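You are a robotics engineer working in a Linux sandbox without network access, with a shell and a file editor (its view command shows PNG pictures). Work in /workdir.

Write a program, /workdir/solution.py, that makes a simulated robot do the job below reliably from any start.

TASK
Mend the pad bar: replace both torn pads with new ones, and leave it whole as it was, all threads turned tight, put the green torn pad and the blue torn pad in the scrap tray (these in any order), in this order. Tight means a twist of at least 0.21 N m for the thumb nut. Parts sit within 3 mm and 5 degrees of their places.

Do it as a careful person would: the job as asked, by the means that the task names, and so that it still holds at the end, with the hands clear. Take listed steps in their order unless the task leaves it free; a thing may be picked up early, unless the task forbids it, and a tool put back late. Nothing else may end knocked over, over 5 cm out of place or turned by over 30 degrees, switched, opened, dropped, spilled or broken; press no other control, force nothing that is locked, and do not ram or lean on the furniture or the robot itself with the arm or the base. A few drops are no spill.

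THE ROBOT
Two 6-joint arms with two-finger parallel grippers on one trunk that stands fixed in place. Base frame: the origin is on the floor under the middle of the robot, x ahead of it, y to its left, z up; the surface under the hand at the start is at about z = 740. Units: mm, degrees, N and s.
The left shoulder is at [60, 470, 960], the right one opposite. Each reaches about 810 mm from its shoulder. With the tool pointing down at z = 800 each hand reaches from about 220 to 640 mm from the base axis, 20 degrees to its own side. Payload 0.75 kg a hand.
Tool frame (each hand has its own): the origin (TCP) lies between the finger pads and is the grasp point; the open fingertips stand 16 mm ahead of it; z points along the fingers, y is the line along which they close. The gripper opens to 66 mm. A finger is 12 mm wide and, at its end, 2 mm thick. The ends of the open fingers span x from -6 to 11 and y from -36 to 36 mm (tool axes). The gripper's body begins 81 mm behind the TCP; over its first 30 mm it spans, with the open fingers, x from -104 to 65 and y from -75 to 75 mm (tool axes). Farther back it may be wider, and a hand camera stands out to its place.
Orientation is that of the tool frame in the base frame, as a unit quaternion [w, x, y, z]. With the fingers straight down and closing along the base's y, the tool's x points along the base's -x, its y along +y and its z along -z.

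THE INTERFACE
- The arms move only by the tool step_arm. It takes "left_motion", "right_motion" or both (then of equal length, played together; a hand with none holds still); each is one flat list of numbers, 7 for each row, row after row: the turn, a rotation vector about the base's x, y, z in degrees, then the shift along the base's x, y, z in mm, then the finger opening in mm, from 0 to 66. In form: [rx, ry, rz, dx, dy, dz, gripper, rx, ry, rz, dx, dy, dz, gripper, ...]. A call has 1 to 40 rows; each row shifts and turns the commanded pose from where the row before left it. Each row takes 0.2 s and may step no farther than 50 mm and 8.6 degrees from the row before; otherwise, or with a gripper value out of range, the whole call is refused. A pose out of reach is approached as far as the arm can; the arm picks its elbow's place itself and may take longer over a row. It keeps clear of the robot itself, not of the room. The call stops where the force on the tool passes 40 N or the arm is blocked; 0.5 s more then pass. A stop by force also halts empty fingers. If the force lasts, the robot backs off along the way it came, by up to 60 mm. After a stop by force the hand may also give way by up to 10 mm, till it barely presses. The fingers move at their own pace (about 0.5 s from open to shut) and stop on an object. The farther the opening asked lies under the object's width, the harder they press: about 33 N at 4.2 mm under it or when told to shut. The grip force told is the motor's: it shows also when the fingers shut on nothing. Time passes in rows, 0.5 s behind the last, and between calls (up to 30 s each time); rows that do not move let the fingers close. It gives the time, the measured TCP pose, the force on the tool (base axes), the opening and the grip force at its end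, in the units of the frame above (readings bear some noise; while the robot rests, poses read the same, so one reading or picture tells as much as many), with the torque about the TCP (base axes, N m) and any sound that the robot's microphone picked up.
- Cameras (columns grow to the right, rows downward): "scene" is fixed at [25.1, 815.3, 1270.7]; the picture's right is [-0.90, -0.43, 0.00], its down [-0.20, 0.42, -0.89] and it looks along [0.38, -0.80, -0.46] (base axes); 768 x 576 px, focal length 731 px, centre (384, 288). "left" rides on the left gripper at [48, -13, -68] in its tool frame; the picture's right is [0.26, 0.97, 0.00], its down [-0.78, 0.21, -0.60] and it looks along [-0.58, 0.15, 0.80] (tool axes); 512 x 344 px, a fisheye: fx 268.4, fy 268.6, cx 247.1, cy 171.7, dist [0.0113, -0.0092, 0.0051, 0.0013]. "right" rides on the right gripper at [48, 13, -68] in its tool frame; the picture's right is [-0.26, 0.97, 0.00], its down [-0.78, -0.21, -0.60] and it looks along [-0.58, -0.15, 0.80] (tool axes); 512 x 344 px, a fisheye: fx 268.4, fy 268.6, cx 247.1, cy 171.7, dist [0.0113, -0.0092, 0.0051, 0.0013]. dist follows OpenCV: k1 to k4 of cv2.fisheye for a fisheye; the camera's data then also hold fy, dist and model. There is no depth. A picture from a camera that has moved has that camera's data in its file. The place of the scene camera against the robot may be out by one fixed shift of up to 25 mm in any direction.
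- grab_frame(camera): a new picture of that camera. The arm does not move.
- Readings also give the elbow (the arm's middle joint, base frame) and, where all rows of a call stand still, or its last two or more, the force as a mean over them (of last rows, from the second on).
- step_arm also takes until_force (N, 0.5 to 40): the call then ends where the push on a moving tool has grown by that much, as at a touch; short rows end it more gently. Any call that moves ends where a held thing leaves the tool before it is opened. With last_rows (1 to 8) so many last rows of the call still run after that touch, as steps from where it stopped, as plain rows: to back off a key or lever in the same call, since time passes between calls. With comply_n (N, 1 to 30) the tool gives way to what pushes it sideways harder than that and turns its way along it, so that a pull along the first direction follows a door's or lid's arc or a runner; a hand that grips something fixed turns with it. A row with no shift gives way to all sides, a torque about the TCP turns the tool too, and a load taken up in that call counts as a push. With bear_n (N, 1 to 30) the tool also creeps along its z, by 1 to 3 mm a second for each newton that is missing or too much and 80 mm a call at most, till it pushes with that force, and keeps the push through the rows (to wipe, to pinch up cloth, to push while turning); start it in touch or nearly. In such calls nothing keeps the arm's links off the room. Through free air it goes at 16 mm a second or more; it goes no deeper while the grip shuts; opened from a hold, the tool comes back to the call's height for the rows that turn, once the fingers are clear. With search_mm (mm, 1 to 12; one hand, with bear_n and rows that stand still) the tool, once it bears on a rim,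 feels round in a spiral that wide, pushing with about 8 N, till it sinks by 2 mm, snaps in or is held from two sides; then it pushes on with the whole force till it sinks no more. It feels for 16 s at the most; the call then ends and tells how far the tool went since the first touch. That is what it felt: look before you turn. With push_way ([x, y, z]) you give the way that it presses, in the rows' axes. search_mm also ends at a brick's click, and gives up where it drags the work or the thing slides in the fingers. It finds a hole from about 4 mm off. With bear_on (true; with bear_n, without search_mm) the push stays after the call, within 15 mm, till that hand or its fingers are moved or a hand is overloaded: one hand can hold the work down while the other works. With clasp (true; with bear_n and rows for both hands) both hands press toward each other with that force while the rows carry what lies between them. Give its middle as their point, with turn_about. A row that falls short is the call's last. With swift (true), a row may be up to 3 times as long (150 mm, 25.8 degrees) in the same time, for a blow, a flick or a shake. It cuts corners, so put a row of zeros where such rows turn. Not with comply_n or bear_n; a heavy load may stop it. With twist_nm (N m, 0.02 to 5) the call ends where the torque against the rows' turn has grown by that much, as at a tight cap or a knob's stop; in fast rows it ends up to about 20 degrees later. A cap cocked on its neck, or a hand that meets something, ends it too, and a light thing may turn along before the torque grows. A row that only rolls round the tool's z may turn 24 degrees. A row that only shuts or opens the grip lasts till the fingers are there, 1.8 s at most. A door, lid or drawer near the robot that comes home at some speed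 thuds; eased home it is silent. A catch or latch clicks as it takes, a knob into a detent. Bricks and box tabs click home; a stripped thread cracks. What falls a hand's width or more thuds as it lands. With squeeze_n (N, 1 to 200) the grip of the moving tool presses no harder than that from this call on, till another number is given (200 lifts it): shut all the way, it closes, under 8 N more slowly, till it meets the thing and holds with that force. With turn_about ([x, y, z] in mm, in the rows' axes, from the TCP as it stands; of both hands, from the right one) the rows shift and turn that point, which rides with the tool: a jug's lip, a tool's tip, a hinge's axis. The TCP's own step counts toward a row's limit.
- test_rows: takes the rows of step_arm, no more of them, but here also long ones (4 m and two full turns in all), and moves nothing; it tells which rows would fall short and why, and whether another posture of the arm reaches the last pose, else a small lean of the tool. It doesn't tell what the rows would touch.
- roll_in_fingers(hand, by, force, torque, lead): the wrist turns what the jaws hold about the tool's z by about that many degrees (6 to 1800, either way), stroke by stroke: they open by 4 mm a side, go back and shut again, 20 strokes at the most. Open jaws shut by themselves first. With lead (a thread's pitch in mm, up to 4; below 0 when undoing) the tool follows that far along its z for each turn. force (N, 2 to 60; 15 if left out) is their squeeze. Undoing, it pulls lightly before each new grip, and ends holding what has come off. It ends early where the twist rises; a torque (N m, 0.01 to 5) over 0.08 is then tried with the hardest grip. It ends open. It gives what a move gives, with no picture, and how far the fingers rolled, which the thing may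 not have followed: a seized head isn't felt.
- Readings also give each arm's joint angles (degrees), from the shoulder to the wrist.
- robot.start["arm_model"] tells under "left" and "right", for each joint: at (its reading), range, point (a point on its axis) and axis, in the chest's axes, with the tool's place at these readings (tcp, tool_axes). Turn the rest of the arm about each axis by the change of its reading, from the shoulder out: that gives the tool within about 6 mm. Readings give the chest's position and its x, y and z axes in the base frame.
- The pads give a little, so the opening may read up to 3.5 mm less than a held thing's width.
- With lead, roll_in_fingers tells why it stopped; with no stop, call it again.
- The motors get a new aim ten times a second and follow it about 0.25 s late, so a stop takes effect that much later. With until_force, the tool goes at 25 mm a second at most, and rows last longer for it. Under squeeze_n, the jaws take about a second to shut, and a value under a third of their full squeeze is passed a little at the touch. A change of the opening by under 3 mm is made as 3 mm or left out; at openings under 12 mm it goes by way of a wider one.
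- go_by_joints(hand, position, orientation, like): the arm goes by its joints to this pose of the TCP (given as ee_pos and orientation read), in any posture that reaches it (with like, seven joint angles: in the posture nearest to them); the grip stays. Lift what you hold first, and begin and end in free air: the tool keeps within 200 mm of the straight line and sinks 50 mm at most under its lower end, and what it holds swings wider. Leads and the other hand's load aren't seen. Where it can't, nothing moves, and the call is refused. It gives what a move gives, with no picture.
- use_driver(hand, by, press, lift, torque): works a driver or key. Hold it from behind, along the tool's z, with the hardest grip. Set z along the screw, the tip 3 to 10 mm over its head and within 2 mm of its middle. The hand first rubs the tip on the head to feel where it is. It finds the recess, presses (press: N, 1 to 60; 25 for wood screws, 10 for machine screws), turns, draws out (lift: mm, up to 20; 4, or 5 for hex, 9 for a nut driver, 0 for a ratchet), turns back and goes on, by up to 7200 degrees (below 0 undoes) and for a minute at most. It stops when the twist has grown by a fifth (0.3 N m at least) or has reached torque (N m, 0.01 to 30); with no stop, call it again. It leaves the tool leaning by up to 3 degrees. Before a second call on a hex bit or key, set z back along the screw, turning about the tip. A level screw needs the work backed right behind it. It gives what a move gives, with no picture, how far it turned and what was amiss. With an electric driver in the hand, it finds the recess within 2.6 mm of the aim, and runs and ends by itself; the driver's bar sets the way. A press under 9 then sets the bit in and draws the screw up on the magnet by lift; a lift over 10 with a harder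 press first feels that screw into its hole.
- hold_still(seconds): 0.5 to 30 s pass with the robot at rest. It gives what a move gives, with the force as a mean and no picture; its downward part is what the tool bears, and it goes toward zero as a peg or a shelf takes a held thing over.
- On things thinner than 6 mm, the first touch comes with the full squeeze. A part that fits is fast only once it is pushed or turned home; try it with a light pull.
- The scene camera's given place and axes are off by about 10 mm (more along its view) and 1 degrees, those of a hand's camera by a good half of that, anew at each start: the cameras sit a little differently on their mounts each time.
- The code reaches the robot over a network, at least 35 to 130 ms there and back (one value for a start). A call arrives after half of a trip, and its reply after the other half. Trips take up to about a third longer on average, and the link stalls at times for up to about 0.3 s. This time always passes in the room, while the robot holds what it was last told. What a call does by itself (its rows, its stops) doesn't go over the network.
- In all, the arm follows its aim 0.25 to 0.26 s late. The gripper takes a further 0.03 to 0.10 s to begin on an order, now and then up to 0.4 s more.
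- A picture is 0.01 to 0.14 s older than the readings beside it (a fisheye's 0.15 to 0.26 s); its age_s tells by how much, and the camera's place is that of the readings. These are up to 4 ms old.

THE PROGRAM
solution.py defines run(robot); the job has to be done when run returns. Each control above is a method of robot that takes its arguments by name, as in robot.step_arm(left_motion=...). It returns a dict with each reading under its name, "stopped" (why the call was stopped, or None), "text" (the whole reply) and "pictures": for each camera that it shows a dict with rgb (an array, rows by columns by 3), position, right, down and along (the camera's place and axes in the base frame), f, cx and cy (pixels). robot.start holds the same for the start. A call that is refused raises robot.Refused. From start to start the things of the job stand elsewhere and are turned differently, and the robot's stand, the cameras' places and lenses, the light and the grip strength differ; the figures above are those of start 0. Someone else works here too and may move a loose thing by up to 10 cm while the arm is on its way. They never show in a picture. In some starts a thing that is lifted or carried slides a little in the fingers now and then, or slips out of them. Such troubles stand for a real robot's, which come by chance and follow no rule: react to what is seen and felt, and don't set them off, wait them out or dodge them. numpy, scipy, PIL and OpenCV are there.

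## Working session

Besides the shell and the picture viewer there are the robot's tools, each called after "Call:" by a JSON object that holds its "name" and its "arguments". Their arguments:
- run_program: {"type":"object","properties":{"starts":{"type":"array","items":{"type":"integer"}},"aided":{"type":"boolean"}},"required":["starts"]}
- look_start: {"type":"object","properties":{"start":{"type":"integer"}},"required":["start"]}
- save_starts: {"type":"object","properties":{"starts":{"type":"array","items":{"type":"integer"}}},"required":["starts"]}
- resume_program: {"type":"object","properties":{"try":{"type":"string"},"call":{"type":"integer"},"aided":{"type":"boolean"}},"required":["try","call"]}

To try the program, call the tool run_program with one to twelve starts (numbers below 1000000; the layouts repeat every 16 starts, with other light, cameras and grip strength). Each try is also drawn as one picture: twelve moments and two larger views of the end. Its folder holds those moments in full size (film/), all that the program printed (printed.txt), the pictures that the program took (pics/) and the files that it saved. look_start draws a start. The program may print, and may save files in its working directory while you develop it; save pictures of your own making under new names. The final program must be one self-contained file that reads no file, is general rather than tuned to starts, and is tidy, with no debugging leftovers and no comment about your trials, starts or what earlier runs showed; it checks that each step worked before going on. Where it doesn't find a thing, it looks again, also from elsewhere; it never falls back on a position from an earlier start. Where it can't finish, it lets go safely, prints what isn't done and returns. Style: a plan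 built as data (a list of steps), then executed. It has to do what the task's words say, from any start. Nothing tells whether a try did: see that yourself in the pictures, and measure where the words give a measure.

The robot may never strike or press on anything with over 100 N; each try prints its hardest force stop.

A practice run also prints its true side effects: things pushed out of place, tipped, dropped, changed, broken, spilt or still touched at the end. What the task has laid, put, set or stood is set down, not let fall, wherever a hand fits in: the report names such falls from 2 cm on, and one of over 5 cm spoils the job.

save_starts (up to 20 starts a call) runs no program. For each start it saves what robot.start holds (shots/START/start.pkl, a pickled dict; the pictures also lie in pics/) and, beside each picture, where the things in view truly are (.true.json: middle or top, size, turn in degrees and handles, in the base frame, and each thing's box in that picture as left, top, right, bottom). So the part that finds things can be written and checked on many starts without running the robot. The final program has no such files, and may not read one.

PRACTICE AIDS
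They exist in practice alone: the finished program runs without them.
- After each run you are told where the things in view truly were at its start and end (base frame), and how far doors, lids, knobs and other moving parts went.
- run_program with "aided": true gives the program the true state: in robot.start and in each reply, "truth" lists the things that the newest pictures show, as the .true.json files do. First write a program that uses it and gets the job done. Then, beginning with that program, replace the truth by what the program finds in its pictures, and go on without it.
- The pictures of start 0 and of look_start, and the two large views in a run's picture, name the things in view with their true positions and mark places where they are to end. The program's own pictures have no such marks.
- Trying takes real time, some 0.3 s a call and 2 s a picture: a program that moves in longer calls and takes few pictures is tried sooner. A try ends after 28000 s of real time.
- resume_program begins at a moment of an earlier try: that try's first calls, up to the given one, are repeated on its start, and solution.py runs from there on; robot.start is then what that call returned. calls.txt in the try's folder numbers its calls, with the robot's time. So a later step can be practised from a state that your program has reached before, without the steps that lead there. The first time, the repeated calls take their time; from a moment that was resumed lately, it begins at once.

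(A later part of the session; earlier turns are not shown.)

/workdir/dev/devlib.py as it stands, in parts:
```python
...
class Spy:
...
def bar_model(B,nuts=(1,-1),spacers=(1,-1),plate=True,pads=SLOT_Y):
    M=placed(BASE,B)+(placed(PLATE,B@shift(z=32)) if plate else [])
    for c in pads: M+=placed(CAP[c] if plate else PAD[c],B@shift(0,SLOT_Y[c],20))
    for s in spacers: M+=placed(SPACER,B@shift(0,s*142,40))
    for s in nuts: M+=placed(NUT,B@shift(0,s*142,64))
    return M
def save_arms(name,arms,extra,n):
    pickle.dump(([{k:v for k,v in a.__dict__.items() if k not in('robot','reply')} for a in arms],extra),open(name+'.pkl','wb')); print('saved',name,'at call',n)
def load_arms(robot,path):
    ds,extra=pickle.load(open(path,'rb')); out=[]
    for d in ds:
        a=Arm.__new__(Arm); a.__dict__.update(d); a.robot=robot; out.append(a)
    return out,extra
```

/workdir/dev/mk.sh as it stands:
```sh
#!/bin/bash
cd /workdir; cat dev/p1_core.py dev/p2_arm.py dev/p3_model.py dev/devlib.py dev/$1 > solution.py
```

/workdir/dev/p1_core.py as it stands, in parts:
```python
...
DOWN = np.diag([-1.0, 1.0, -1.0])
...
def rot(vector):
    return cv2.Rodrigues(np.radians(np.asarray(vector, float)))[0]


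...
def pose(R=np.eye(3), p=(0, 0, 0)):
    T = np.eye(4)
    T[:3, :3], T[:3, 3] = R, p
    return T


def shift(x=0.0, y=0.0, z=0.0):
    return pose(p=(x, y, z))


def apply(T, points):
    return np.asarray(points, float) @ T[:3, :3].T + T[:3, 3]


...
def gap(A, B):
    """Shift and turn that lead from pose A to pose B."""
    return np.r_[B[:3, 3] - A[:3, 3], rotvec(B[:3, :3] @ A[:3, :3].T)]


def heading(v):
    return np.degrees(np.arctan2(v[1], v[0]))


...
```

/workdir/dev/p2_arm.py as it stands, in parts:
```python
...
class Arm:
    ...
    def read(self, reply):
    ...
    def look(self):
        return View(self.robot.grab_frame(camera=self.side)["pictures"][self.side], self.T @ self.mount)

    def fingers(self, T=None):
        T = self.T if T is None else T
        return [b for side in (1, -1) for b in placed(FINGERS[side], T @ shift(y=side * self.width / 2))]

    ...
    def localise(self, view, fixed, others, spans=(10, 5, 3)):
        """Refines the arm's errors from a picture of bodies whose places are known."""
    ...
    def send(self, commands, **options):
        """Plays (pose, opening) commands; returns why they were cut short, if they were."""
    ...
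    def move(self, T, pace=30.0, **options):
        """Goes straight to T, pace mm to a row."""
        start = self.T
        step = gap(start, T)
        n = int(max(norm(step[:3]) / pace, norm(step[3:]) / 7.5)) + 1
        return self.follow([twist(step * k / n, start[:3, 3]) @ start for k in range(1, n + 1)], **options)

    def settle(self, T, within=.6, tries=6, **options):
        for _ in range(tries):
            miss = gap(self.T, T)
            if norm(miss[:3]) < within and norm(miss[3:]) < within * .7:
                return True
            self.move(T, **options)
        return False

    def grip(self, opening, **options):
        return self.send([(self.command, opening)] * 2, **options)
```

View /tmp/m.png

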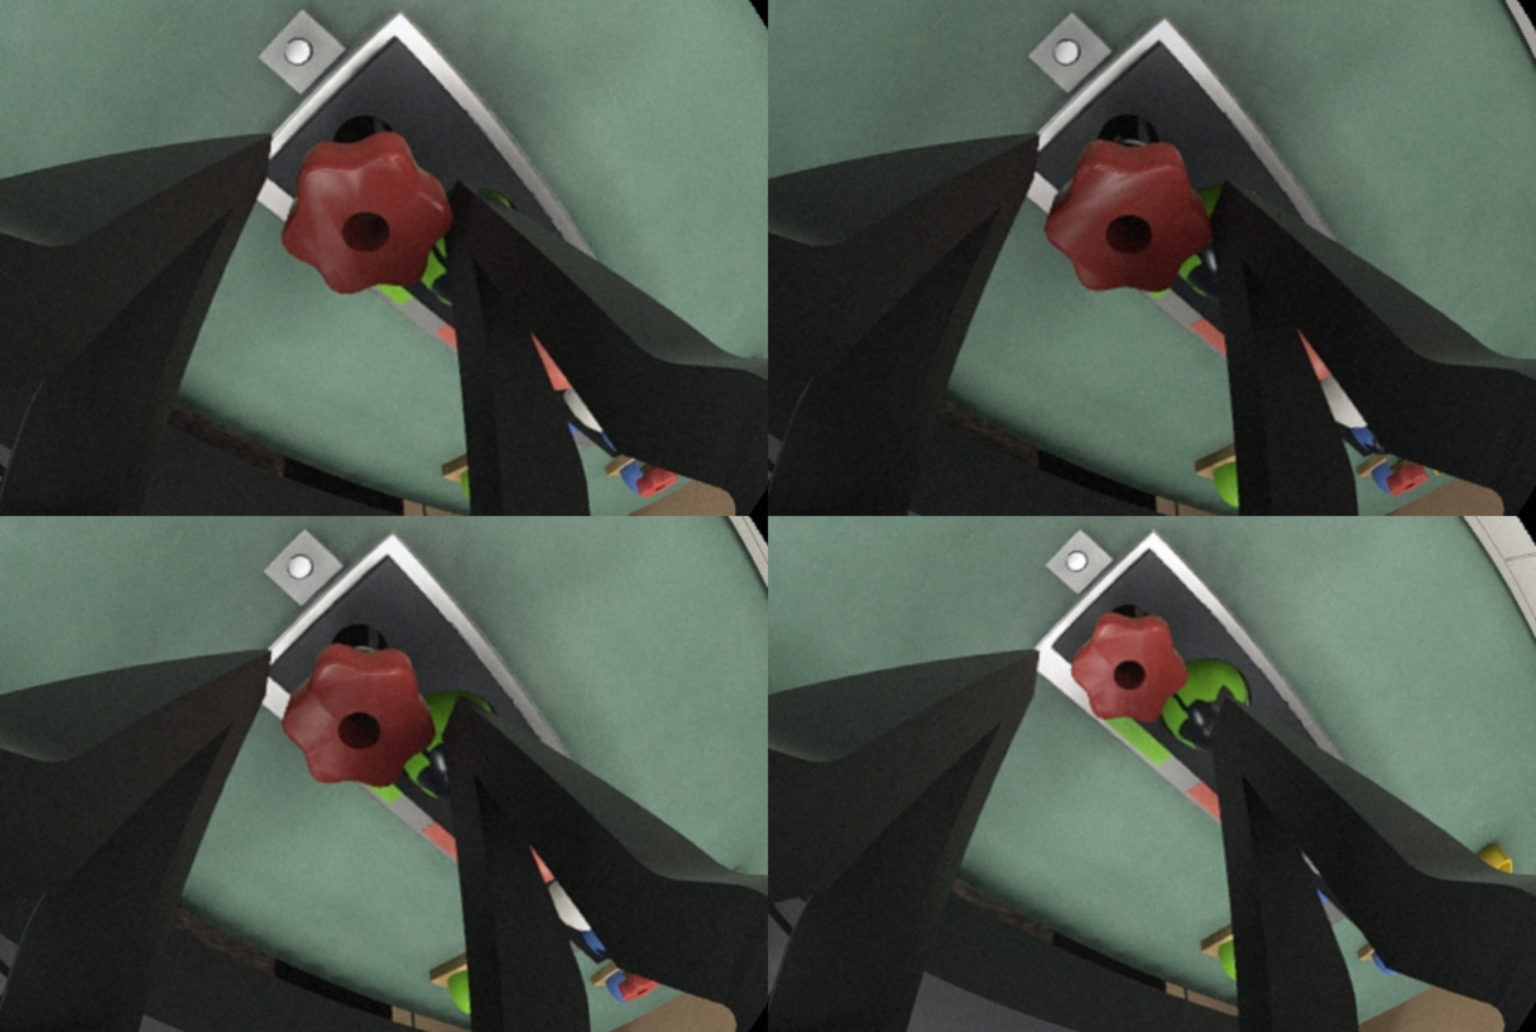

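```bash
cd /workdir; cat > dev/exp5.py <<'EOF'
def run(robot):
    robot=Spy(robot,33)
    (L,R),B=load_arms(robot,'/workdir/runs/007_start12/s1.pkl')
    a=L
    print([t for t in robot.start['truth'] if 'nut' in t['name']])
    def roll(deg,opening,**o):
        n=int(abs(deg)/23)+1
        return a.send([(a.command@pose(rot(Z*deg*k/n)),opening) for k in range(1,n+1)],**o)
    T=pose(rot(Z*-30)@DOWN,apply(B,(0,142,73)))@shift(x=-.7); a.move(T,pace=4,opening=40); a.settle(T,tries=2); print(gap(T,a.T))
    T0=a.T
    for k in range(7):
        a.grip(0); print('phase',k*10,a.width,a.reply['left_finger_force'],gap(T0,a.T),a.moment); a.grip(40); roll(10,40)
    roll(-70,40); roll(-60,40)
    a.grip(0); a.look(); q0=a.q[5]; p0=a.p
    for k in range(5):
        roll(-4,0); print('ccw',-4*k-4,'%.2f'%(a.q[5]-q0),a.width,a.moment,a.force,a.p-p0)
    for k in range(50):
        s=roll(4,0); print('cw',4*k-16,'%.2f'%(a.q[5]-q0),a.width,a.moment,a.force,a.p-p0,s,[l for l in a.reply['text'].split('\n') if 'sound' in l or 'crack' in l or 'heard' in l])
        if s or a.width<20: break
    a.grip(40); v=a.look(); print([t for t in robot.last['truth'] if 'nut' in t['name']]); print(robot.last.keys())
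EOF
dev/mk.sh exp5.py
```

```text
(no output)
```

Call:
{"name": "resume_program", "arguments": {"try": "007_start12", "call": 33, "aided": true}}

```text
start 12: the program ran to its end; ended at 117 s after 85 calls; force stops 0; side effects: none; picture: runs/010_start12/film.png
truly, at the start (base frame, mm): silicone pad middle [255.0, 72.0, 763.0], turned -86.0 degrees; silicone pad middle [385.0, 232.0, 783.0], turned -90.0 degrees; silicone pad middle [385.0, 168.0, 783.0], turned -90.0 degrees; silicone pad middle [354.0, -103.0, 763.0], turned -65.0 degrees; clamp plate middle [385.0, 200.0, 776.0], turned -90.0 degrees; steel spacer middle [385.0, 342.0, 792.0], turned -90.0 degrees; steel spacer middle [385.0, 58.0, 792.0], turned -90.0 degrees; thumb nut middle [385.0, 342.0, 813.0], turned -90.0 degrees; thumb nut middle [385.0, 58.0, 813.0], turned -90.0 degrees; torn pad middle [385.0, 296.0, 783.0], turned -90.0 degrees; torn pad middle [385.0, 104.0, 783.0], turned -90.0 degrees; scrap tray top [460.0, -125.0, 744.0], turned -90.0 degrees; pad bar leaflet middle [654.0, 307.0, 873.0], turned -74.0 degrees; scrap tray middle [460.0, -125.0, 755.0], turned -90.0 degrees
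truly, at the end (base frame, mm): silicone pad middle [255.0, 72.0, 763.0], turned -86.0 degrees; silicone pad middle [385.0, 232.0, 783.0], turned -90.0 degrees; silicone pad middle [385.0, 168.0, 783.0], turned -90.0 degrees; silicone pad middle [354.0, -103.0, 763.0], turned -65.0 degrees; clamp plate middle [385.0, 200.0, 776.0], turned -90.0 degrees; steel spacer middle [385.0, 342.0, 792.0], turned -90.0 degrees; steel spacer middle [385.0, 58.0, 792.0], turned -90.0 degrees; thumb nut middle [385.0, 342.0, 813.0], turned -141.0 degrees; thumb nut middle [385.0, 58.0, 813.0], turned -90.0 degrees; torn pad middle [385.0, 296.0, 783.0], turned -90.0 degrees; torn pad middle [385.0, 104.0, 783.0], turned -90.0 degrees; scrap tray top [460.0, -125.0, 744.0], turned -90.0 degrees; pad bar leaflet middle [654.0, 307.0, 873.0], turned -74.0 degrees; scrap tray middle [460.0, -125.0, 755.0], turned -90.0 degrees
.5 ] [-0.8 -0.7  0.8] [ 0.02 -4.59 -0.35] None []
cw 84 -82.60 28.3 [-0.32  0.    0.5 ] [-1.5 -2.4 -0.6] [-0.32 -4.76 -0.18] None []
cw 88 -87.10 28.0 [-0.27  0.03  0.33] [-0.2 -0.5  0. ] [-0.47 -5.29 -0.28] None []
cw 92 -90.70 27.6 [-0.03 -0.09  0.39] [-3.8 -1.1 -0.6] [-0.41 -5.56 -0.16] None []
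cw 96 -94.00 27.6 [0.1  0.24 0.66] [ 1.  -3.5  0.2] [-0.48 -5.95 -0.19] None []
cw 100 -97.60 28.0 [-0.13  0.15  0.86] [ 0.  -1.7  0.4] [-0.97 -5.61 -0.2 ] None []
cw 104 -102.50 28.3 [0.1  0.21 0.6 ] [ 1.3 -3.6 -0.2] [-1.37 -6.46 -0.32] None []
cw 108 -106.30 28.3 [-0.21 -0.04  0.79] [-1.5 -2.9  0. ] [-1.72 -6.62 -0.32] None []
cw 112 -110.20 28.3 [-0.23 -0.07  0.72] [-1.8 -2.   0.6] [-1.96 -6.91 -0.42] None []
cw 116 -114.60 28.0 [-0.25 -0.05  0.63] [-4.9 -2.4 -0.6] [-2.37 -7.17 -0.5 ] None []
cw 120 -118.60 27.6 [-0.26 -0.08  0.49] [-6.7 -1.3  0.7] [-2.67 -6.83 -0.59] None []
cw 124 -122.60 27.6 [-0.2  -0.06  0.48] [-4.6 -2.3  0.3] [-3.05 -7.26 -0.72] None []
cw 128 -125.70 27.6 [-0.27 -0.05  0.89] [-7.5 -1.6 -0.3] [-3.73 -7.2  -0.55] None []
cw 132 -130.20 27.6 [-0.19 -0.2   0.76] [-2.8 -2.9 -0.4] [-4.19 -7.3  -0.69] None []
cw 136 -133.90 28.0 [-0.27 -0.01  0.87] [-2.7 -4.5  0.2] [-4.48 -7.04 -0.78] None []
cw 140 -137.90 28.0 [-0.26  0.05  0.8 ] [-2.  -3.8  0.4] [-4.88 -6.6  -0.87] None []
cw 144 -142.40 28.0 [-0.09 -0.06  0.57] [-1.1 -3.1  0. ] [-5.11 -6.43 -1.15] None []
cw 148 -146.80 27.6 [-0.13 -0.09  0.53] [-3.7 -1.3  0.4] [-5.44 -6.28 -1.35] None []
cw 152 -150.90 27.3 [-0.13 -0.03  0.51] [-5.8 -1.3  0.1] [-6.02 -5.82 -1.56] None []
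cw 156 -154.70 27.3 [-0.09  0.05  0.57] [-6.8 -1.  -0.3] [-5.93 -5.05 -1.65] None []
cw 160 -158.20 27.3 [-0.05 -0.08  0.72] [-7.2 -0.6  0.4] [-6.   -4.4  -1.38] None []
cw 164 -162.20 27.6 [-0.09  0.41  0.83] [-1.5 -3.   0.9] [-5.74 -3.78 -1.68] None []
cw 168 -166.50 28.0 [-0.06  0.46  0.82] [-2.  -1.9 -0.9] [-5.27 -2.92 -1.67] None []
cw 172 -170.60 28.0 [-0.11  0.32  0.66] [-6.4  0.5 -0.7] [-4.95 -2.5  -1.76] None []
cw 176 -174.80 28.0 [-0.06  0.3   0.62] [-5.6  1.5  0.2] [-4.55 -2.   -1.74] None []
cw 180 -179.10 27.6 [-0.04  0.3   0.52] [-5.1  0.8  0. ] [-3.94 -1.49 -1.81] None []
[{'name': 'thumb nut', 'centre': [385.0, 342.0, 813.0], 'size': [31.0, 31.0, 19.0], 'yaw': -141.0, 'tilt': 0, 'foot_top_z': [804.0, 823.0]}, {'name': 'thumb nut', 'centre': [385.0, 58.0, 813.0], 'size': [31.0, 31.0, 19.0], 'yaw': -90.0, 'tilt': 0, 'foot_top_z': [804.0, 823.0]}]
dict_keys(['stopped', 'text', 'taken', 'truth', 'pictures'])
```

```bash
cd /workdir; head -50 runs/010_start12/printed.txt
```

```text
[{'name': 'thumb nut', 'centre': [385.0, 342.0, 813.0], 'size': [31.0, 31.0, 19.0], 'yaw': -90.0, 'tilt': 0, 'foot_top_z': [804.0, 823.0]}, {'name': 'thumb nut', 'centre': [385.0, 58.0, 813.0], 'size': [31.0, 31.0, 19.0], 'yaw': -90.0, 'tilt': 0, 'foot_top_z': [804.0, 823.0]}]
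[ 1.36 -0.42  2.54 -0.21 -0.12  0.02]
phase 0 27.6 32.9 [ 0.12 -0.45  0.11  0.03 -0.12  0.03] [-0.12  0.28  0.01]
phase 10 27.6 32.9 [ 0.58 -1.58  1.25  0.23 -0.42 -9.56] [-0.15 -0.12  0.18]
phase 20 27.6 33.2 [  0.1   -2.02   1.77   0.36  -0.39 -19.81] [-0.08 -0.07  0.1 ]
phase 30 28.3 32.9 [  0.57  -3.76   2.02   0.12  -0.73 -29.9 ] [-0.01  0.26  0.06]
phase 40 27.6 33.3 [ -0.4   -3.67   2.     0.24  -0.57 -40.07] [-0.1  -0.09  0.09]
phase 50 28.0 32.8 [ -1.34  -2.81   2.2    0.36  -0.33 -49.88] [-0.04 -0.12  0.07]
phase 60 28.3 32.6 [ -1.88  -2.25   2.02   0.49  -0.21 -59.89] [-0.07  0.01  0.07]
ccw -4 3.60 28.3 [-0.12  0.06 -0.11] [-0.5  0.8  0.5] [-0.08  0.22 -0.11]
ccw -8 7.70 28.3 [-0.15 -0.1  -0.09] [-4.2  4.4 -0.3] [-0.15  0.37 -0.09]
ccw -12 11.90 28.3 [-0.14 -0.19 -0.06] [-3.9  2.5  0. ] [-0.24  0.52 -0.09]
ccw -16 16.00 28.3 [-0.19 -0.2  -0.13] [-4.   4.3  0.7] [-0.32  0.68  0.02]
ccw -20 20.10 28.3 [-0.16 -0.16 -0.11] [-2.7  2.7  0. ] [-0.89  0.85 -0.01]
cw -16 17.00 28.3 [0.15 0.1  0.15] [-1.8  2.1  0.1] [-0.82  0.72 -0.02] None []
cw -12 12.90 28.3 [0.15 0.07 0.2 ] [-2.7  1.3  0.3] [-0.74  0.62 -0.04] None []
cw -8 8.80 28.3 [0.16 0.16 0.18] [-2.7  1.7  1. ] [-0.66  0.46 -0.05] None []
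cw -4 5.50 28.3 [-0.1   0.33  0.32] [-2.9  2.2  0.1] [-0.55  0.31 -0.03] None []
cw 0 1.40 28.3 [-0.18  0.21  0.34] [-4.6  2.8 -0.2] [-0.47  0.14 -0.02] None []
cw 4 -3.40 28.3 [0.25 0.26 0.25] [-1.8  1.4 -0.3] [-0.22 -0.23 -0.12] None []
cw 8 -6.50 28.3 [-0.14  0.3   0.38] [-3.6  1.7  0.4] [-0.14 -0.37 -0.12] None []
cw 12 -10.20 28.3 [-0.1   0.3   0.38] [-1.7  1.1 -0.5] [-0.15 -0.5  -0.12] None []
cw 16 -14.20 28.3 [-0.1   0.27  0.43] [-2.5  0.5 -0.1] [-0.08 -0.64 -0.21] None []
cw 20 -18.10 28.3 [-0.02  0.15  0.49] [-5.6  2.   0. ] [-0.1  -0.89 -0.21] None []
cw 24 -22.10 28.3 [-0.04  0.25  0.44] [-1.1  1.1  0.6] [ 0.07 -1.13 -0.02] None []
cw 28 -26.00 28.3 [-0.03  0.14  0.51] [-1.2  0.1 -2.6] [ 0.04 -1.39 -0.01] None []
cw 32 -30.00 28.3 [0.   0.25 0.56] [-0.9 -0.6 -0.1] [ 0.12 -1.54 -0.01] None []
cw 36 -34.20 28.3 [0.02 0.02 0.43] [-2.2  0.3 -1.4] [ 0.56 -1.62 -0.09] None []
cw 40 -38.50 28.0 [-0.03  0.2   0.43] [-1.6  0.3 -0.1] [ 1.1  -1.9   0.03] None []
cw 44 -42.40 27.6 [0.   0.03 0.35] [-3.1  0.8 -0.6] [ 1.05 -2.23  0.01] None []
cw 48 -46.40 27.6 [ 0.05 -0.09  0.54] [-5.6  1.2 -0.9] [ 0.84 -2.53 -0.1 ] None []
cw 52 -50.30 27.6 [-0.05 -0.15  0.61] [-3.9  0.5 -1.8] [ 0.67 -2.72 -0.11] None []
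cw 56 -54.30 27.6 [ 0.03 -0.18  0.67] [-5.7 -0.7 -0.9] [ 0.6  -3.01 -0.08] None []
cw 60 -57.90 27.6 [-0.26 -0.14  0.81] [-3.6 -0.4 -2.5] [ 0.64 -3.31 -0.09] None []
cw 64 -62.30 27.6 [0.04 0.2  0.79] [-0.3 -1.9 -1.8] [ 0.4  -3.51 -0.09] None []
cw 68 -65.20 28.0 [-0.13  0.33  0.92] [ 1.3 -2.6 -0.1] [ 0.38 -3.75 -0.07] None []
cw 72 -69.70 28.3 [-0.2   0.28  0.77] [ 1.7 -1.9 -0.3] [ 0.61 -4.12 -0.34] None []
cw 76 -74.50 28.3 [ 0.03 -0.03  0.58] [-3.1 -0.2 -0.7] [ 0.43 -4.6  -0.35] None []
cw 80 -78.50 28.3 [-0.01 -0.02  0.5 ] [-0.8 -0.7  0.8] [ 0.02 -4.59 -0.35] None []
cw 84 -82.60 28.3 [-0.32  0.    0.5 ] [-1.5 -2.4 -0.6] [-0.32 -4.76 -0.18] None []
cw 88 -87.10 28.0 [-0.27  0.03  0.33] [-0.2 -0.5  0. ] [-0.47 -5.29 -0.28] None []
cw 92 -90.70 27.6 [-0.03 -0.09  0.39] [-3.8 -1.1 -0.6] [-0.41 -5.56 -0.16] None []
cw 96 -94.00 27.6 [0.1  0.24 0.66] [ 1.  -3.5  0.2] [-0.48 -5.95 -0.19] None []
cw 100 -97.60 28.0 [-0.13  0.15  0.86] [ 0.  -1.7  0.4] [-0.97 -5.61 -0.2 ] None []
cw 104 -102.50 28.3 [0.1  0.21 0.6 ] [ 1.3 -3.6 -0.2] [-1.37 -6.46 -0.32] None []
cw 108 -106.30 28.3 [-0.21 -0.04  0.79] [-1.5 -2.9  0. ] [-1.72 -6.62 -0.32] None []
cw 112 -110.20 28.3 [-0.23 -0.07  0.72] [-1.8 -2.   0.6] [-1.96 -6.91 -0.42] None []
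cw 116 -114.60 28.0 [-0.25 -0.05  0.63] [-4.9 -2.4 -0.6] [-2.37 -7.17 -0.5 ] None []
cw 120 -118.60 27.6 [-0.26 -0.08  0.49] [-6.7 -1.3  0.7] [-2.67 -6.83 -0.59] None []
cw 124 -122.60 27.6 [-0.2  -0.06  0.48] [-4.6 -2.3  0.3] [-3.05 -7.26 -0.72] None []
```

```bash
cd /workdir
cat > dev/exp6.py <<'EOF'
def run(robot):
    robot=Spy(robot,33)
    (L,R),B=load_arms(robot,'/workdir/runs/007_start12/s1.pkl')
    a=L; log=[]
    def roll(deg,opening,dz=0,**o):
        n=int(abs(deg)/23)+1
        return [(shift(z=dz*k/n)@a.command@pose(rot(Z*deg*k/n)),opening) for k in range(1,n+1)]
    def shot(tag):
        a.read(robot.hold_still(seconds=.5)); r=robot.grab_frame(camera='left'); log.append((tag,r['pictures']['left'],a.T@a.mount,a.T,a.width,r.get('truth')))
    def hand(p,yaw): return pose(rot(Z*yaw)@DOWN,p)@shift(x=-.7)
    def park(p,yaw,op):
        T=a.T; a.move(shift(z=60)@T,pace=10); shot('held'); a.move(hand((p[0],p[1],T[2,3]+60),yaw)); a.move(hand((p[0],p[1],p[2]+8),yaw),pace=12); a.move(hand((p[0],p[1],p[2]-2),yaw),pace=3,free=False); print('down',a.p-p,a.force)
        a.grip(op); a.move(hand((p[0],p[1],p[2]+50),yaw),pace=10); shot('parked'); a.move(hand((p[0],p[1],900),yaw))
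    for s,spot in ((1,(400,450)),(-1,(340,450))):
        c=apply(B,(0,142*s,0))
        yaw=-30 if s>0 else -90
        a.move(hand(c+(0,0,110),yaw),opening=40); a.move(hand(c+(0,0,79),yaw),pace=5); a.settle(hand(c+(0,0,79),yaw),tries=2,within=1)
        back=60*np.floor((a.q[5]-a.limits[5,0]-5)/60); a.send(roll(back,40))
        for i in range(9):
            a.grip(0); a.send(roll(-300,0,.9)); print(s,i,a.width,a.p-c)
            if i<8: a.grip(40); a.send(roll(300,40))
        a.send(roll(150,0)); yaw=heading(a.T[:3,1])-90
        dz=a.p[2]-811.4
        park((*spot,740+dz),yaw,45)
        for yw in (0,-90):
            a.move(hand(c+(0,0,100),yw),opening=66); shot('spacer')
        a.move(hand(c+(0,0,62),-90),pace=6,opening=34); a.settle(hand(c+(0,0,62),-90),tries=2,within=1); a.grip(0); print('spacer',a.width); shot('spacer grip')
        park((spot[0],spot[1]+70,762),-90,34)
        for yw in (0,-90):
            a.move(hand(c+(0,0,150),yw),opening=66);a.move(hand(c+(0,0,90),yw),opening=66); shot('stud')
        a.move(hand(c+(0,0,150),-90))
    save_arms('s2',[L,R],B,robot.n)
    c=B[:3,3]
    a.move(hand(c+(0,0,150),-90)); shot('plate'); a.move(hand(c+(0,0,70),-90),pace=10); a.settle(hand(c+(0,0,70),-90),tries=3); a.move(hand(c+(0,0,47),-90),pace=4); print(a.p-c); a.grip(0); print('plate',a.width,a.force); shot('plate grip')
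    T=a.T
    for z in (5,10,20,30,40,50,70):
        a.move(shift(z=z)@T,pace=4,free=False); print(z,gap(T,a.T),a.force,a.width)
    shot('plate held'); robot.grab_frame(camera='scene')
    a.move(hand((265,330,860),-90)); a.move(hand((265,330,765),-90),pace=10); a.move(hand((265,330,754),-90),pace=3,free=False); print(a.p,a.force); a.grip(66); a.move(hand((265,330,850),-90),pace=10); shot('plate parked')
    a.move(hand((265,400,800),-90)); shot('plate parked')
    a.move(hand((265,400,900),-90))
    for p,yw in (((0,96,110),-90),((0,96,110),0),((0,0,150),0),((0,142,90),-90),((0,142,90),0)):
        a.move(hand(c+p,yw)); shot('open')
    T=hand(c+(0,96,100),-90); a.move(T); a.settle(T,tries=2)
    save_arms('s3',[L,R],B,robot.n)
    a.move(hand(c+(0,96,41),-90),pace=6); print(a.p-c); a.grip(0); print('pad',a.width); shot('pad grip')
    park((460,470,761),-90,66)
    for p,yw in (((0,96,150),-90),((0,96,70),-90),((0,96,90),0),((0,96,90),-45)):
        a.move(hand(c+p,yw)); shot('slot')
    save_arms('s4',[L,R],B,robot.n)
    robot.grab_frame(camera='scene')
    pickle.dump(log,open('log.pkl','wb'))
EOF
dev/mk.sh exp6.py
```

```text
(no output)
```

Call:
{"name": "resume_program", "arguments": {"try": "007_start12", "call": 33, "aided": true}}

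```text
start 12: the program ran to its end; ended at 552 s after 260 calls; force stops 22, the hardest at 60 N; side effects: pb nut is still touched; picture: runs/011_start12/film.png
truly, at the start (base frame, mm): silicone pad middle [255.0, 72.0, 763.0], turned -86.0 degrees; silicone pad middle [385.0, 232.0, 783.0], turned -90.0 degrees; silicone pad middle [385.0, 168.0, 783.0], turned -90.0 degrees; silicone pad middle [354.0, -103.0, 763.0], turned -65.0 degrees; clamp plate middle [385.0, 200.0, 776.0], turned -90.0 degrees; steel spacer middle [385.0, 342.0, 792.0], turned -90.0 degrees; steel spacer middle [385.0, 58.0, 792.0], turned -90.0 degrees; thumb nut middle [385.0, 342.0, 813.0], turned -90.0 degrees; thumb nut middle [385.0, 58.0, 813.0], turned -90.0 degrees; torn pad middle [385.0, 296.0, 783.0], turned -90.0 degrees; torn pad middle [385.0, 104.0, 783.0], turned -90.0 degrees; scrap tray top [460.0, -125.0, 744.0], turned -90.0 degrees; pad bar leaflet middle [654.0, 307.0, 873.0], turned -74.0 degrees; scrap tray middle [460.0, -125.0, 755.0], turned -90.0 degrees
truly, at the end (base frame, mm): silicone pad middle [255.0, 72.0, 763.0], turned -86.0 degrees; silicone pad middle [385.0, 233.0, 783.0], turned -90.0 degrees; silicone pad middle [385.0, 169.0, 783.0], turned -90.0 degrees; silicone pad middle [354.0, -103.0, 763.0], turned -65.0 degrees; clamp plate middle [385.0, 201.0, 776.0], turned -90.0 degrees; steel spacer middle [386.0, 342.0, 792.0], turned -90.0 degrees; steel spacer middle [385.0, 58.0, 792.0], turned -95.0 degrees; thumb nut middle [385.0, 342.0, 820.0], turned -152.0 degrees; thumb nut middle [385.0, 58.0, 819.0], turned 93.0 degrees; torn pad middle [385.0, 296.0, 783.0], turned -90.0 degrees; torn pad middle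 [385.0, 104.0, 783.0], turned -90.0 degrees; scrap tray top [460.0, -125.0, 744.0], turned -90.0 degrees; pad bar leaflet middle [654.0, 307.0, 873.0], turned -74.0 degrees; scrap tray middle [460.0, -125.0, 755.0], turned -90.0 degrees
1 0 28.0 [-1.02  1.56 77.67]
1 1 27.3 [-1.31  1.84 76.08]
1 2 26.9 [-2.    2.31 76.05]
1 3 26.6 [-1.33  1.73 76.1 ]
1 4 26.2 [-2.41  2.53 76.07]
1 5 25.9 [-2.07  2.35 76.29]
1 6 25.2 [-2.38  2.68 74.88]
1 7 25.2 [-2.19  2.57 75.08]
1 8 25.2 [-1.67  1.97 75.12]
down [  -8.54 -110.54   54.36] [-3.   0.9  2.6]
spacer 21.0
down [ -14.35 -179.86   35.44] [-3.4  0.9  4.9]
-1 0 29.0 [-0.44 -2.64 84.19]
-1 1 29.0 [-0.86 -3.93 87.35]
-1 2 28.0 [-0.65 -6.4  89.57]
-1 3 28.3 [-0.55 -5.6  88.2 ]
-1 4 28.0 [-0.84 -6.17 89.64]
-1 5 29.0 [-0.66 -3.59 88.36]
-1 6 28.3 [-0.44 -5.82 89.47]
-1 7 28.3 [-0.98 -5.37 90.55]
-1 8 28.3 [-0.61 -5.24 88.92]
down [ 3.03 -1.58  0.65] [ 1.1 -2.1 20. ]
spacer 21.0
down [  44.14 -461.9    39.69] [-3.8  4.9 -3.1]
saved s2 at call 215
[-0.49  0.5  45.91]
plate 53.5 [ 0.8 -0.3  4.7]
5 [-0.66  0.77  1.44  0.27  0.36  0.05] [  0.5  -1.7 -12.5] 53.5
10 [-0.79  0.77  5.31  0.27  0.37  0.14] [  0.9  -1.9 -10.8] 53.5
20 [-1.24  0.73  6.45  0.28  0.49  0.1 ] [  6.6  -5.8 -27.1] 53.5
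30 [-0.71  1.43  8.75  0.94  0.8  -0.22] [ 0.   0.3 -3.6] 53.5
40 [-0.75  1.69  9.96  0.96  1.11 -0.15] [ 0.2  1.2 -2.7] 53.5
50 [-0.75  1.71 10.16  0.98  1.14 -0.15] [-0.3  1.  -2.5] 53.5
70 [-0.41  2.52 14.13  1.47  1.36 -0.04] [-0.8  1.3 -1.8] 53.5
[268.75 325.12 758.41] [-1.  -0.1  1.2]
saved s3 at call 265
[-0.43 96.28 39.66]
pad 52.8
down [ -74.74 -164.12   22.31] [-4.7  2.6  3.9]
saved s4 at call 292
```

```bash
cd /workdir; grep -n -i "stop" runs/011_start12/calls.txt | head -30; sed -n 84,100p runs/011_start12/calls.txt
```

```text
84 185.6 s grab_frame
85 186.7 s step_arm
86 188.8 s step_arm
87 191.9 s step_arm
88 193.1 s step_arm
89 195.6 s step_arm
90 196.7 s hold_still
91 196.8 s grab_frame
92 198.1 s step_arm
93 199.1 s step_arm
94 200.2 s hold_still
95 200.3 s grab_frame
96 203.5 s step_arm
97 204.6 s hold_still
98 204.7 s grab_frame
99 206.8 s step_arm
100 207.6 s step_arm
```

View /workdir/runs/011_start12/film.png

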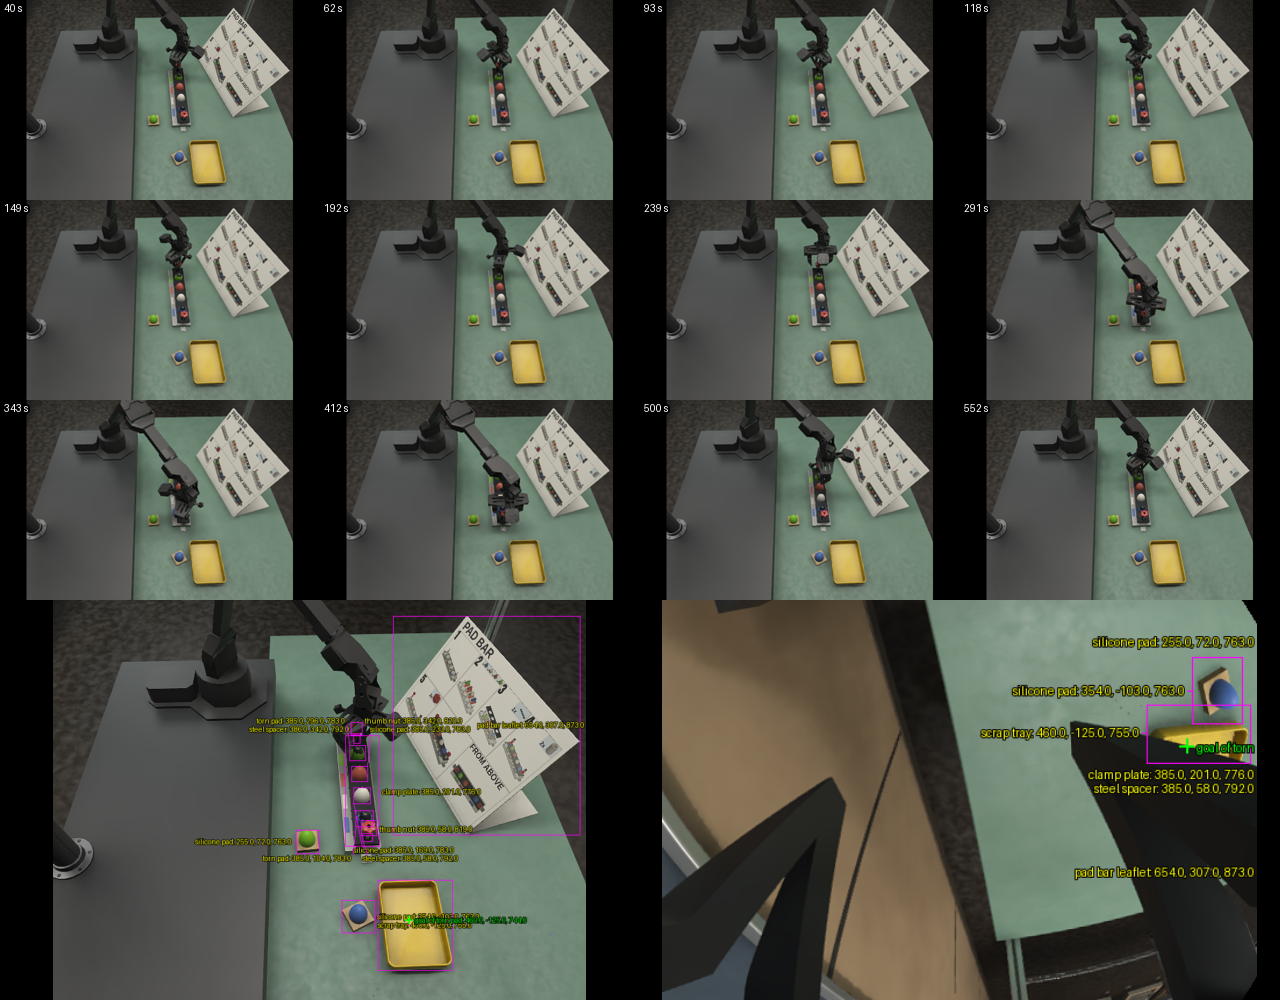

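```bash
cd /workdir; python3 - <<'EOF'
s=open('dev/exp6.py').read()
s=s.replace("""            if i<8: a.grip(40); a.send(roll(300,40))
        a.send(roll(150,0)); yaw=heading(a.T[:3,1])-90
        dz=a.p[2]-811.4
""","""            if i<8:
                a.grip(40); a.send(roll(300,40)); a.move(hand(c+(0,0,79+i*.9),heading(a.T[:3,1])-90),free=False)
        dz=a.p[2]-811.4
        assert not a.move(shift(z=20)@a.T,pace=3,free=False)
        print('lifted',a.p-c,a.force)
        a.send(roll(150,0)); yaw=heading(a.T[:3,1])-90
""")
s=s.replace("T=a.T; a.move(shift(z=60)@T,pace=10);","T=a.T; assert not a.move(shift(z=60)@T,pace=10);")
s=s.replace("        a.move(hand(c+(0,0,110),yaw),opening=40);","        a.move(hand(c+(0,0,110),yaw),opening=40); a.read(robot.hold_still(seconds=.5)); f=a.localise(a.look(),bar_model(B,nuts=(1,-1) if s>0 else (-1,),spacers=(1,-1) if s>0 else (-1,)),a.fingers()); print(f.x,f.share); ")
open('dev/exp6.py','w').write(s)
EOF
dev/mk.sh exp6.py
```

```text
(no output)
```

Call:
{"name": "resume_program", "arguments": {"try": "007_start12", "call": 33, "aided": true}}

```text
start 12: the program ran to its end; ended at 555 s after 280 calls; force stops 2, the hardest at 51 N; side effects: none; picture: runs/012_start12/film.png
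truly, at the start (base frame, mm): silicone pad middle [255.0, 72.0, 763.0], turned -86.0 degrees; silicone pad middle [385.0, 232.0, 783.0], turned -90.0 degrees; silicone pad middle [385.0, 168.0, 783.0], turned -90.0 degrees; silicone pad middle [354.0, -103.0, 763.0], turned -65.0 degrees; clamp plate middle [385.0, 200.0, 776.0], turned -90.0 degrees; steel spacer middle [385.0, 342.0, 792.0], turned -90.0 degrees; steel spacer middle [385.0, 58.0, 792.0], turned -90.0 degrees; thumb nut middle [385.0, 342.0, 813.0], turned -90.0 degrees; thumb nut middle [385.0, 58.0, 813.0], turned -90.0 degrees; torn pad middle [385.0, 296.0, 783.0], turned -90.0 degrees; torn pad middle [385.0, 104.0, 783.0], turned -90.0 degrees; scrap tray top [460.0, -125.0, 744.0], turned -90.0 degrees; pad bar leaflet middle [654.0, 307.0, 873.0], turned -74.0 degrees; scrap tray middle [460.0, -125.0, 755.0], turned -90.0 degrees
truly, at the end (base frame, mm): silicone pad middle [255.0, 72.0, 763.0], turned -86.0 degrees; silicone pad middle [385.0, 232.0, 783.0], turned -90.0 degrees; silicone pad middle [385.0, 168.0, 783.0], turned -90.0 degrees; silicone pad middle [354.0, -103.0, 763.0], turned -65.0 degrees; clamp plate middle [266.0, 327.0, 744.0], turned -90.0 degrees; steel spacer middle [399.0, 522.0, 752.0], turned -90.0 degrees; steel spacer middle [340.0, 522.0, 752.0], turned -90.0 degrees; thumb nut middle [401.0, 452.0, 749.0], turned -75.0 degrees; thumb nut middle [343.0, 449.0, 749.0], turned -77.0 degrees; torn pad middle [461.0, 471.0, 763.0], turned -90.0 degrees; torn pad middle [385.0, 104.0, 783.0], turned -90.0 degrees; scrap tray top [460.0, -125.0, 744.0], turned -90.0 degrees; pad bar leaflet middle [654.0, 307.0, 873.0], turned -74.0 degrees; scrap tray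 middle [460.0, -125.0, 755.0], turned -90.0 degrees
[ 0.17  0.22 -0.25 -0.26  0.12  0.04] 0.7876712328767124
1 0 28.0 [ 0.47  0.59 77.01]
1 1 28.0 [-0.36  0.9  79.03]
1 2 28.3 [ 0.44  0.52 80.46]
1 3 26.9 [ 0.51  0.83 77.99]
1 4 27.3 [-0.42  1.17 79.74]
1 5 26.9 [ 1.28  0.18 82.1 ]
1 6 26.6 [-0.5   1.21 81.23]
1 7 26.9 [ 2.16 -0.6  84.26]
1 8 26.6 [-0.04  0.67 82.11]
lifted [ 0.32  0.48 95.28] [-1.2  0.6 -7. ]
down [2.33 0.87 6.09] [-7.7  2.9 29.5]
spacer 16.4
down [ 0.63 -0.83 -1.23] [-0.6  1.9  8.8]
[-1.52  0.94  0.48  0.33 -0.38  0.29] 0.8588957055214724
-1 0 28.0 [-0.07  1.81 77.11]
-1 1 29.7 [-0.11 -0.03 81.4 ]
-1 2 27.6 [ 0.24  0.96 78.46]
-1 3 27.6 [ 0.32  0.95 79.9 ]
-1 4 26.6 [ 0.39  2.02 77.14]
-1 5 26.6 [ 0.05  0.3  79.93]
-1 6 26.6 [ 0.1  -0.22 80.89]
-1 7 26.9 [ 0.33 -1.65 83.5 ]
-1 8 26.9 [ 0.47 -2.47 82.04]
lifted [-0.72 -0.84 93.63] [-0.6  0.9 -7.5]
down [ 3.15 -0.51  6.87] [-0.3 -1.3 -0.4]
spacer 16.1
down [ 0.74  0.85 -2.18] [0.7 2.8 7.8]
saved s2 at call 235
[-0.44 -1.95 46.68]
plate 53.5 [ 3.1 -2.8  6.7]
5 [-0.38  0.65  2.15  0.25  0.3   0.02] [ 0.2 -0.5 -9.9] 53.5
10 [-0.09  0.7   7.4   0.15  0.17  0.04] [ 3.4 -2.1 -8.5] 53.5
20 [-0.42  0.65 17.42  0.32  0.29  0.02] [ 1.  -0.7 -8.8] 53.5
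30 [-0.33  0.71 26.42  0.4   0.5   0.01] [ -0.4  -0.4 -10.3] 53.5
40 [ 0.55  0.05 38.16  0.17  0.23  0.31] [ 3.9 -2.6 -8.8] 53.5
50 [-0.14  0.54 49.39  0.04  0.07  0.1 ] [ 4.9 -2.9 -8.1] 53.5
70 [-2.52  2.61 67.16  0.24  0.33  0.09] [ 0.1  0.7 -8.5] 53.5
[265.28 326.74 758.51] [ 0.2 -0.5  1.4]
saved s3 at call 285
[ 1.93 95.24 39.69]
pad 45.1
down [ 2.63 -1.68 -1.08] [-2.1 -0.4  3.2]
saved s4 at call 312
```

```bash
cd /workdir; cat > dev/sheet.py <<'EOF'
import pickle,cv2,numpy as np,sys
log=pickle.load(open(sys.argv[1],'rb'))
idx=[int(i) for i in sys.argv[2].split(',')] if len(sys.argv)>2 else range(len(log))
k=float(sys.argv[3]) if len(sys.argv)>3 else 1; cols=int(sys.argv[4]) if len(sys.argv)>4 else 3
ims=[]
for i in idx:
    im=cv2.resize(np.ascontiguousarray(log[i][1]['rgb'][...,::-1]),None,fx=k,fy=k,interpolation=cv2.INTER_CUBIC); cv2.putText(im,f'{i} {log[i][0]}',(5,15),0,.5,(0,0,255),1); ims.append(im)
while len(ims)%cols: ims.append(ims[0]*0)
cv2.imwrite('/tmp/m.png',np.vstack([np.hstack(ims[i:i+cols]) for i in range(0,len(ims),cols)]))
print([(i,l[0]) for i,l in enumerate(log)])
EOF
python3 dev/sheet.py runs/012_start12/log.pkl 0,1,2,3,4,5,6,7,8
```

```text
[(0, 'held'), (1, 'parked'), (2, 'spacer'), (3, 'spacer'), (4, 'spacer grip'), (5, 'held'), (6, 'parked'), (7, 'stud'), (8, 'stud'), (9, 'held'), (10, 'parked'), (11, 'spacer'), (12, 'spacer'), (13, 'spacer grip'), (14, 'held'), (15, 'parked'), (16, 'stud'), (17, 'stud'), (18, 'plate'), (19, 'plate grip'), (20, 'plate held'), (21, 'plate parked'), (22, 'plate parked'), (23, 'open'), (24, 'open'), (25, 'open'), (26, 'open'), (27, 'open'), (28, 'pad grip'), (29, 'held'), (30, 'parked'), (31, 'slot'), (32, 'slot'), (33, 'slot'), (34, 'slot')]
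```

View /tmp/m.png

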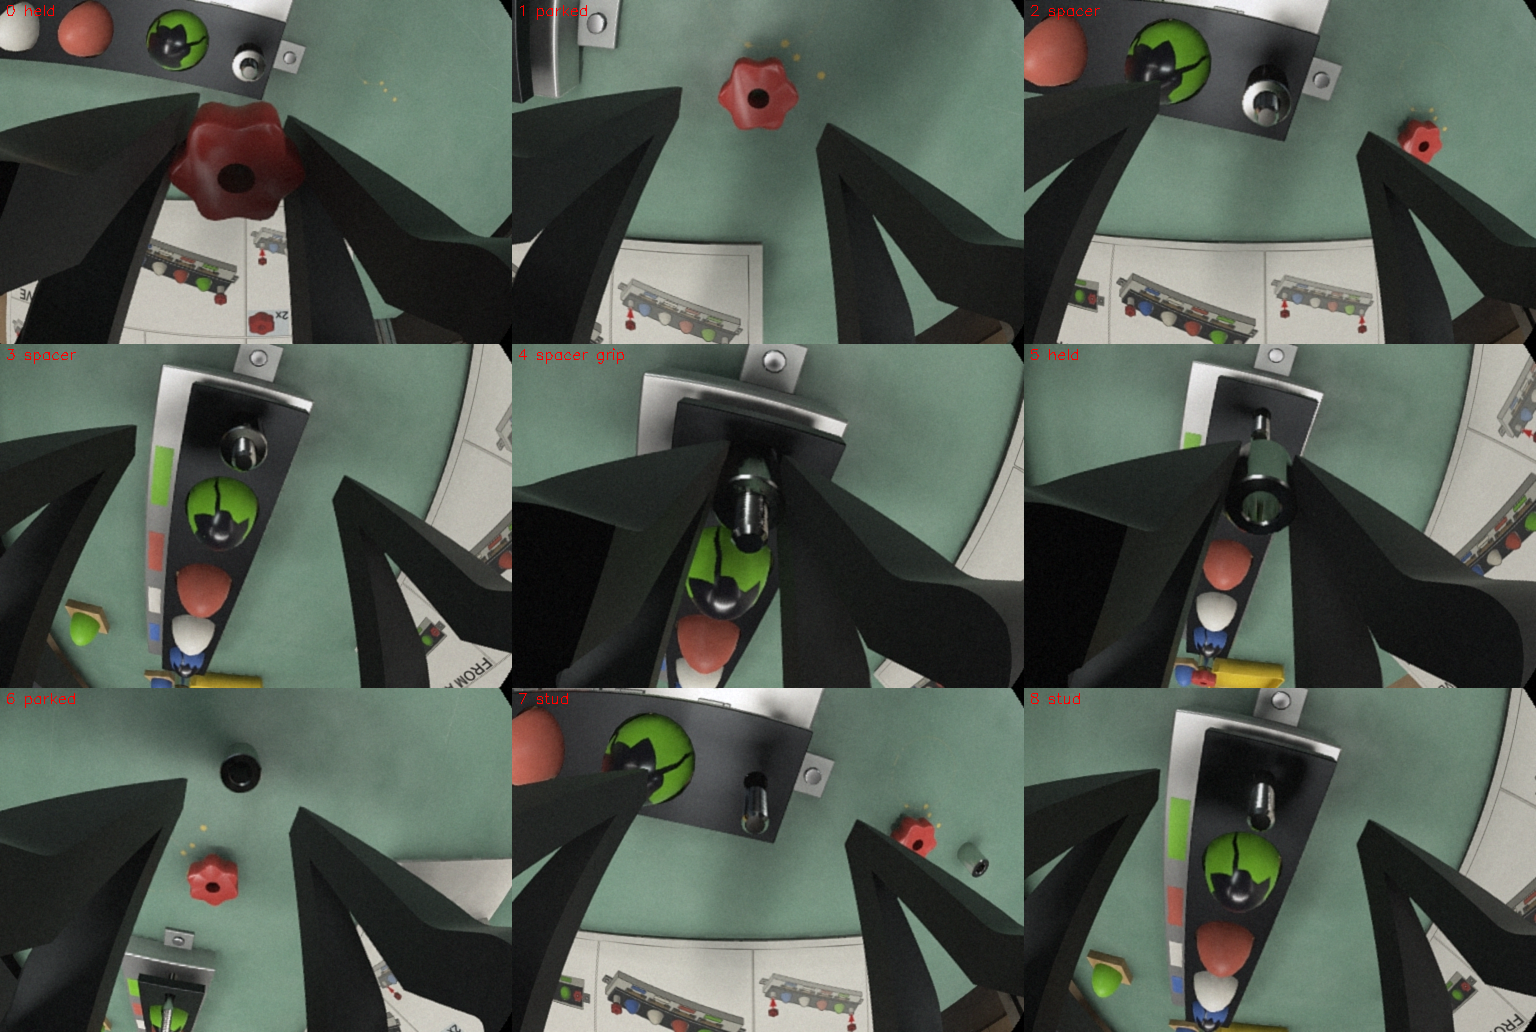

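```bash
cd /workdir; python3 dev/sheet.py runs/012_start12/log.pkl 19,20,21,22,23,24,25,26,27 >/dev/null; cp /tmp/m.png /tmp/m1.png; python3 dev/sheet.py runs/012_start12/log.pkl 28,29,30,31,32,33,34,15,14 > /dev/null
```

```text
(no output)
```

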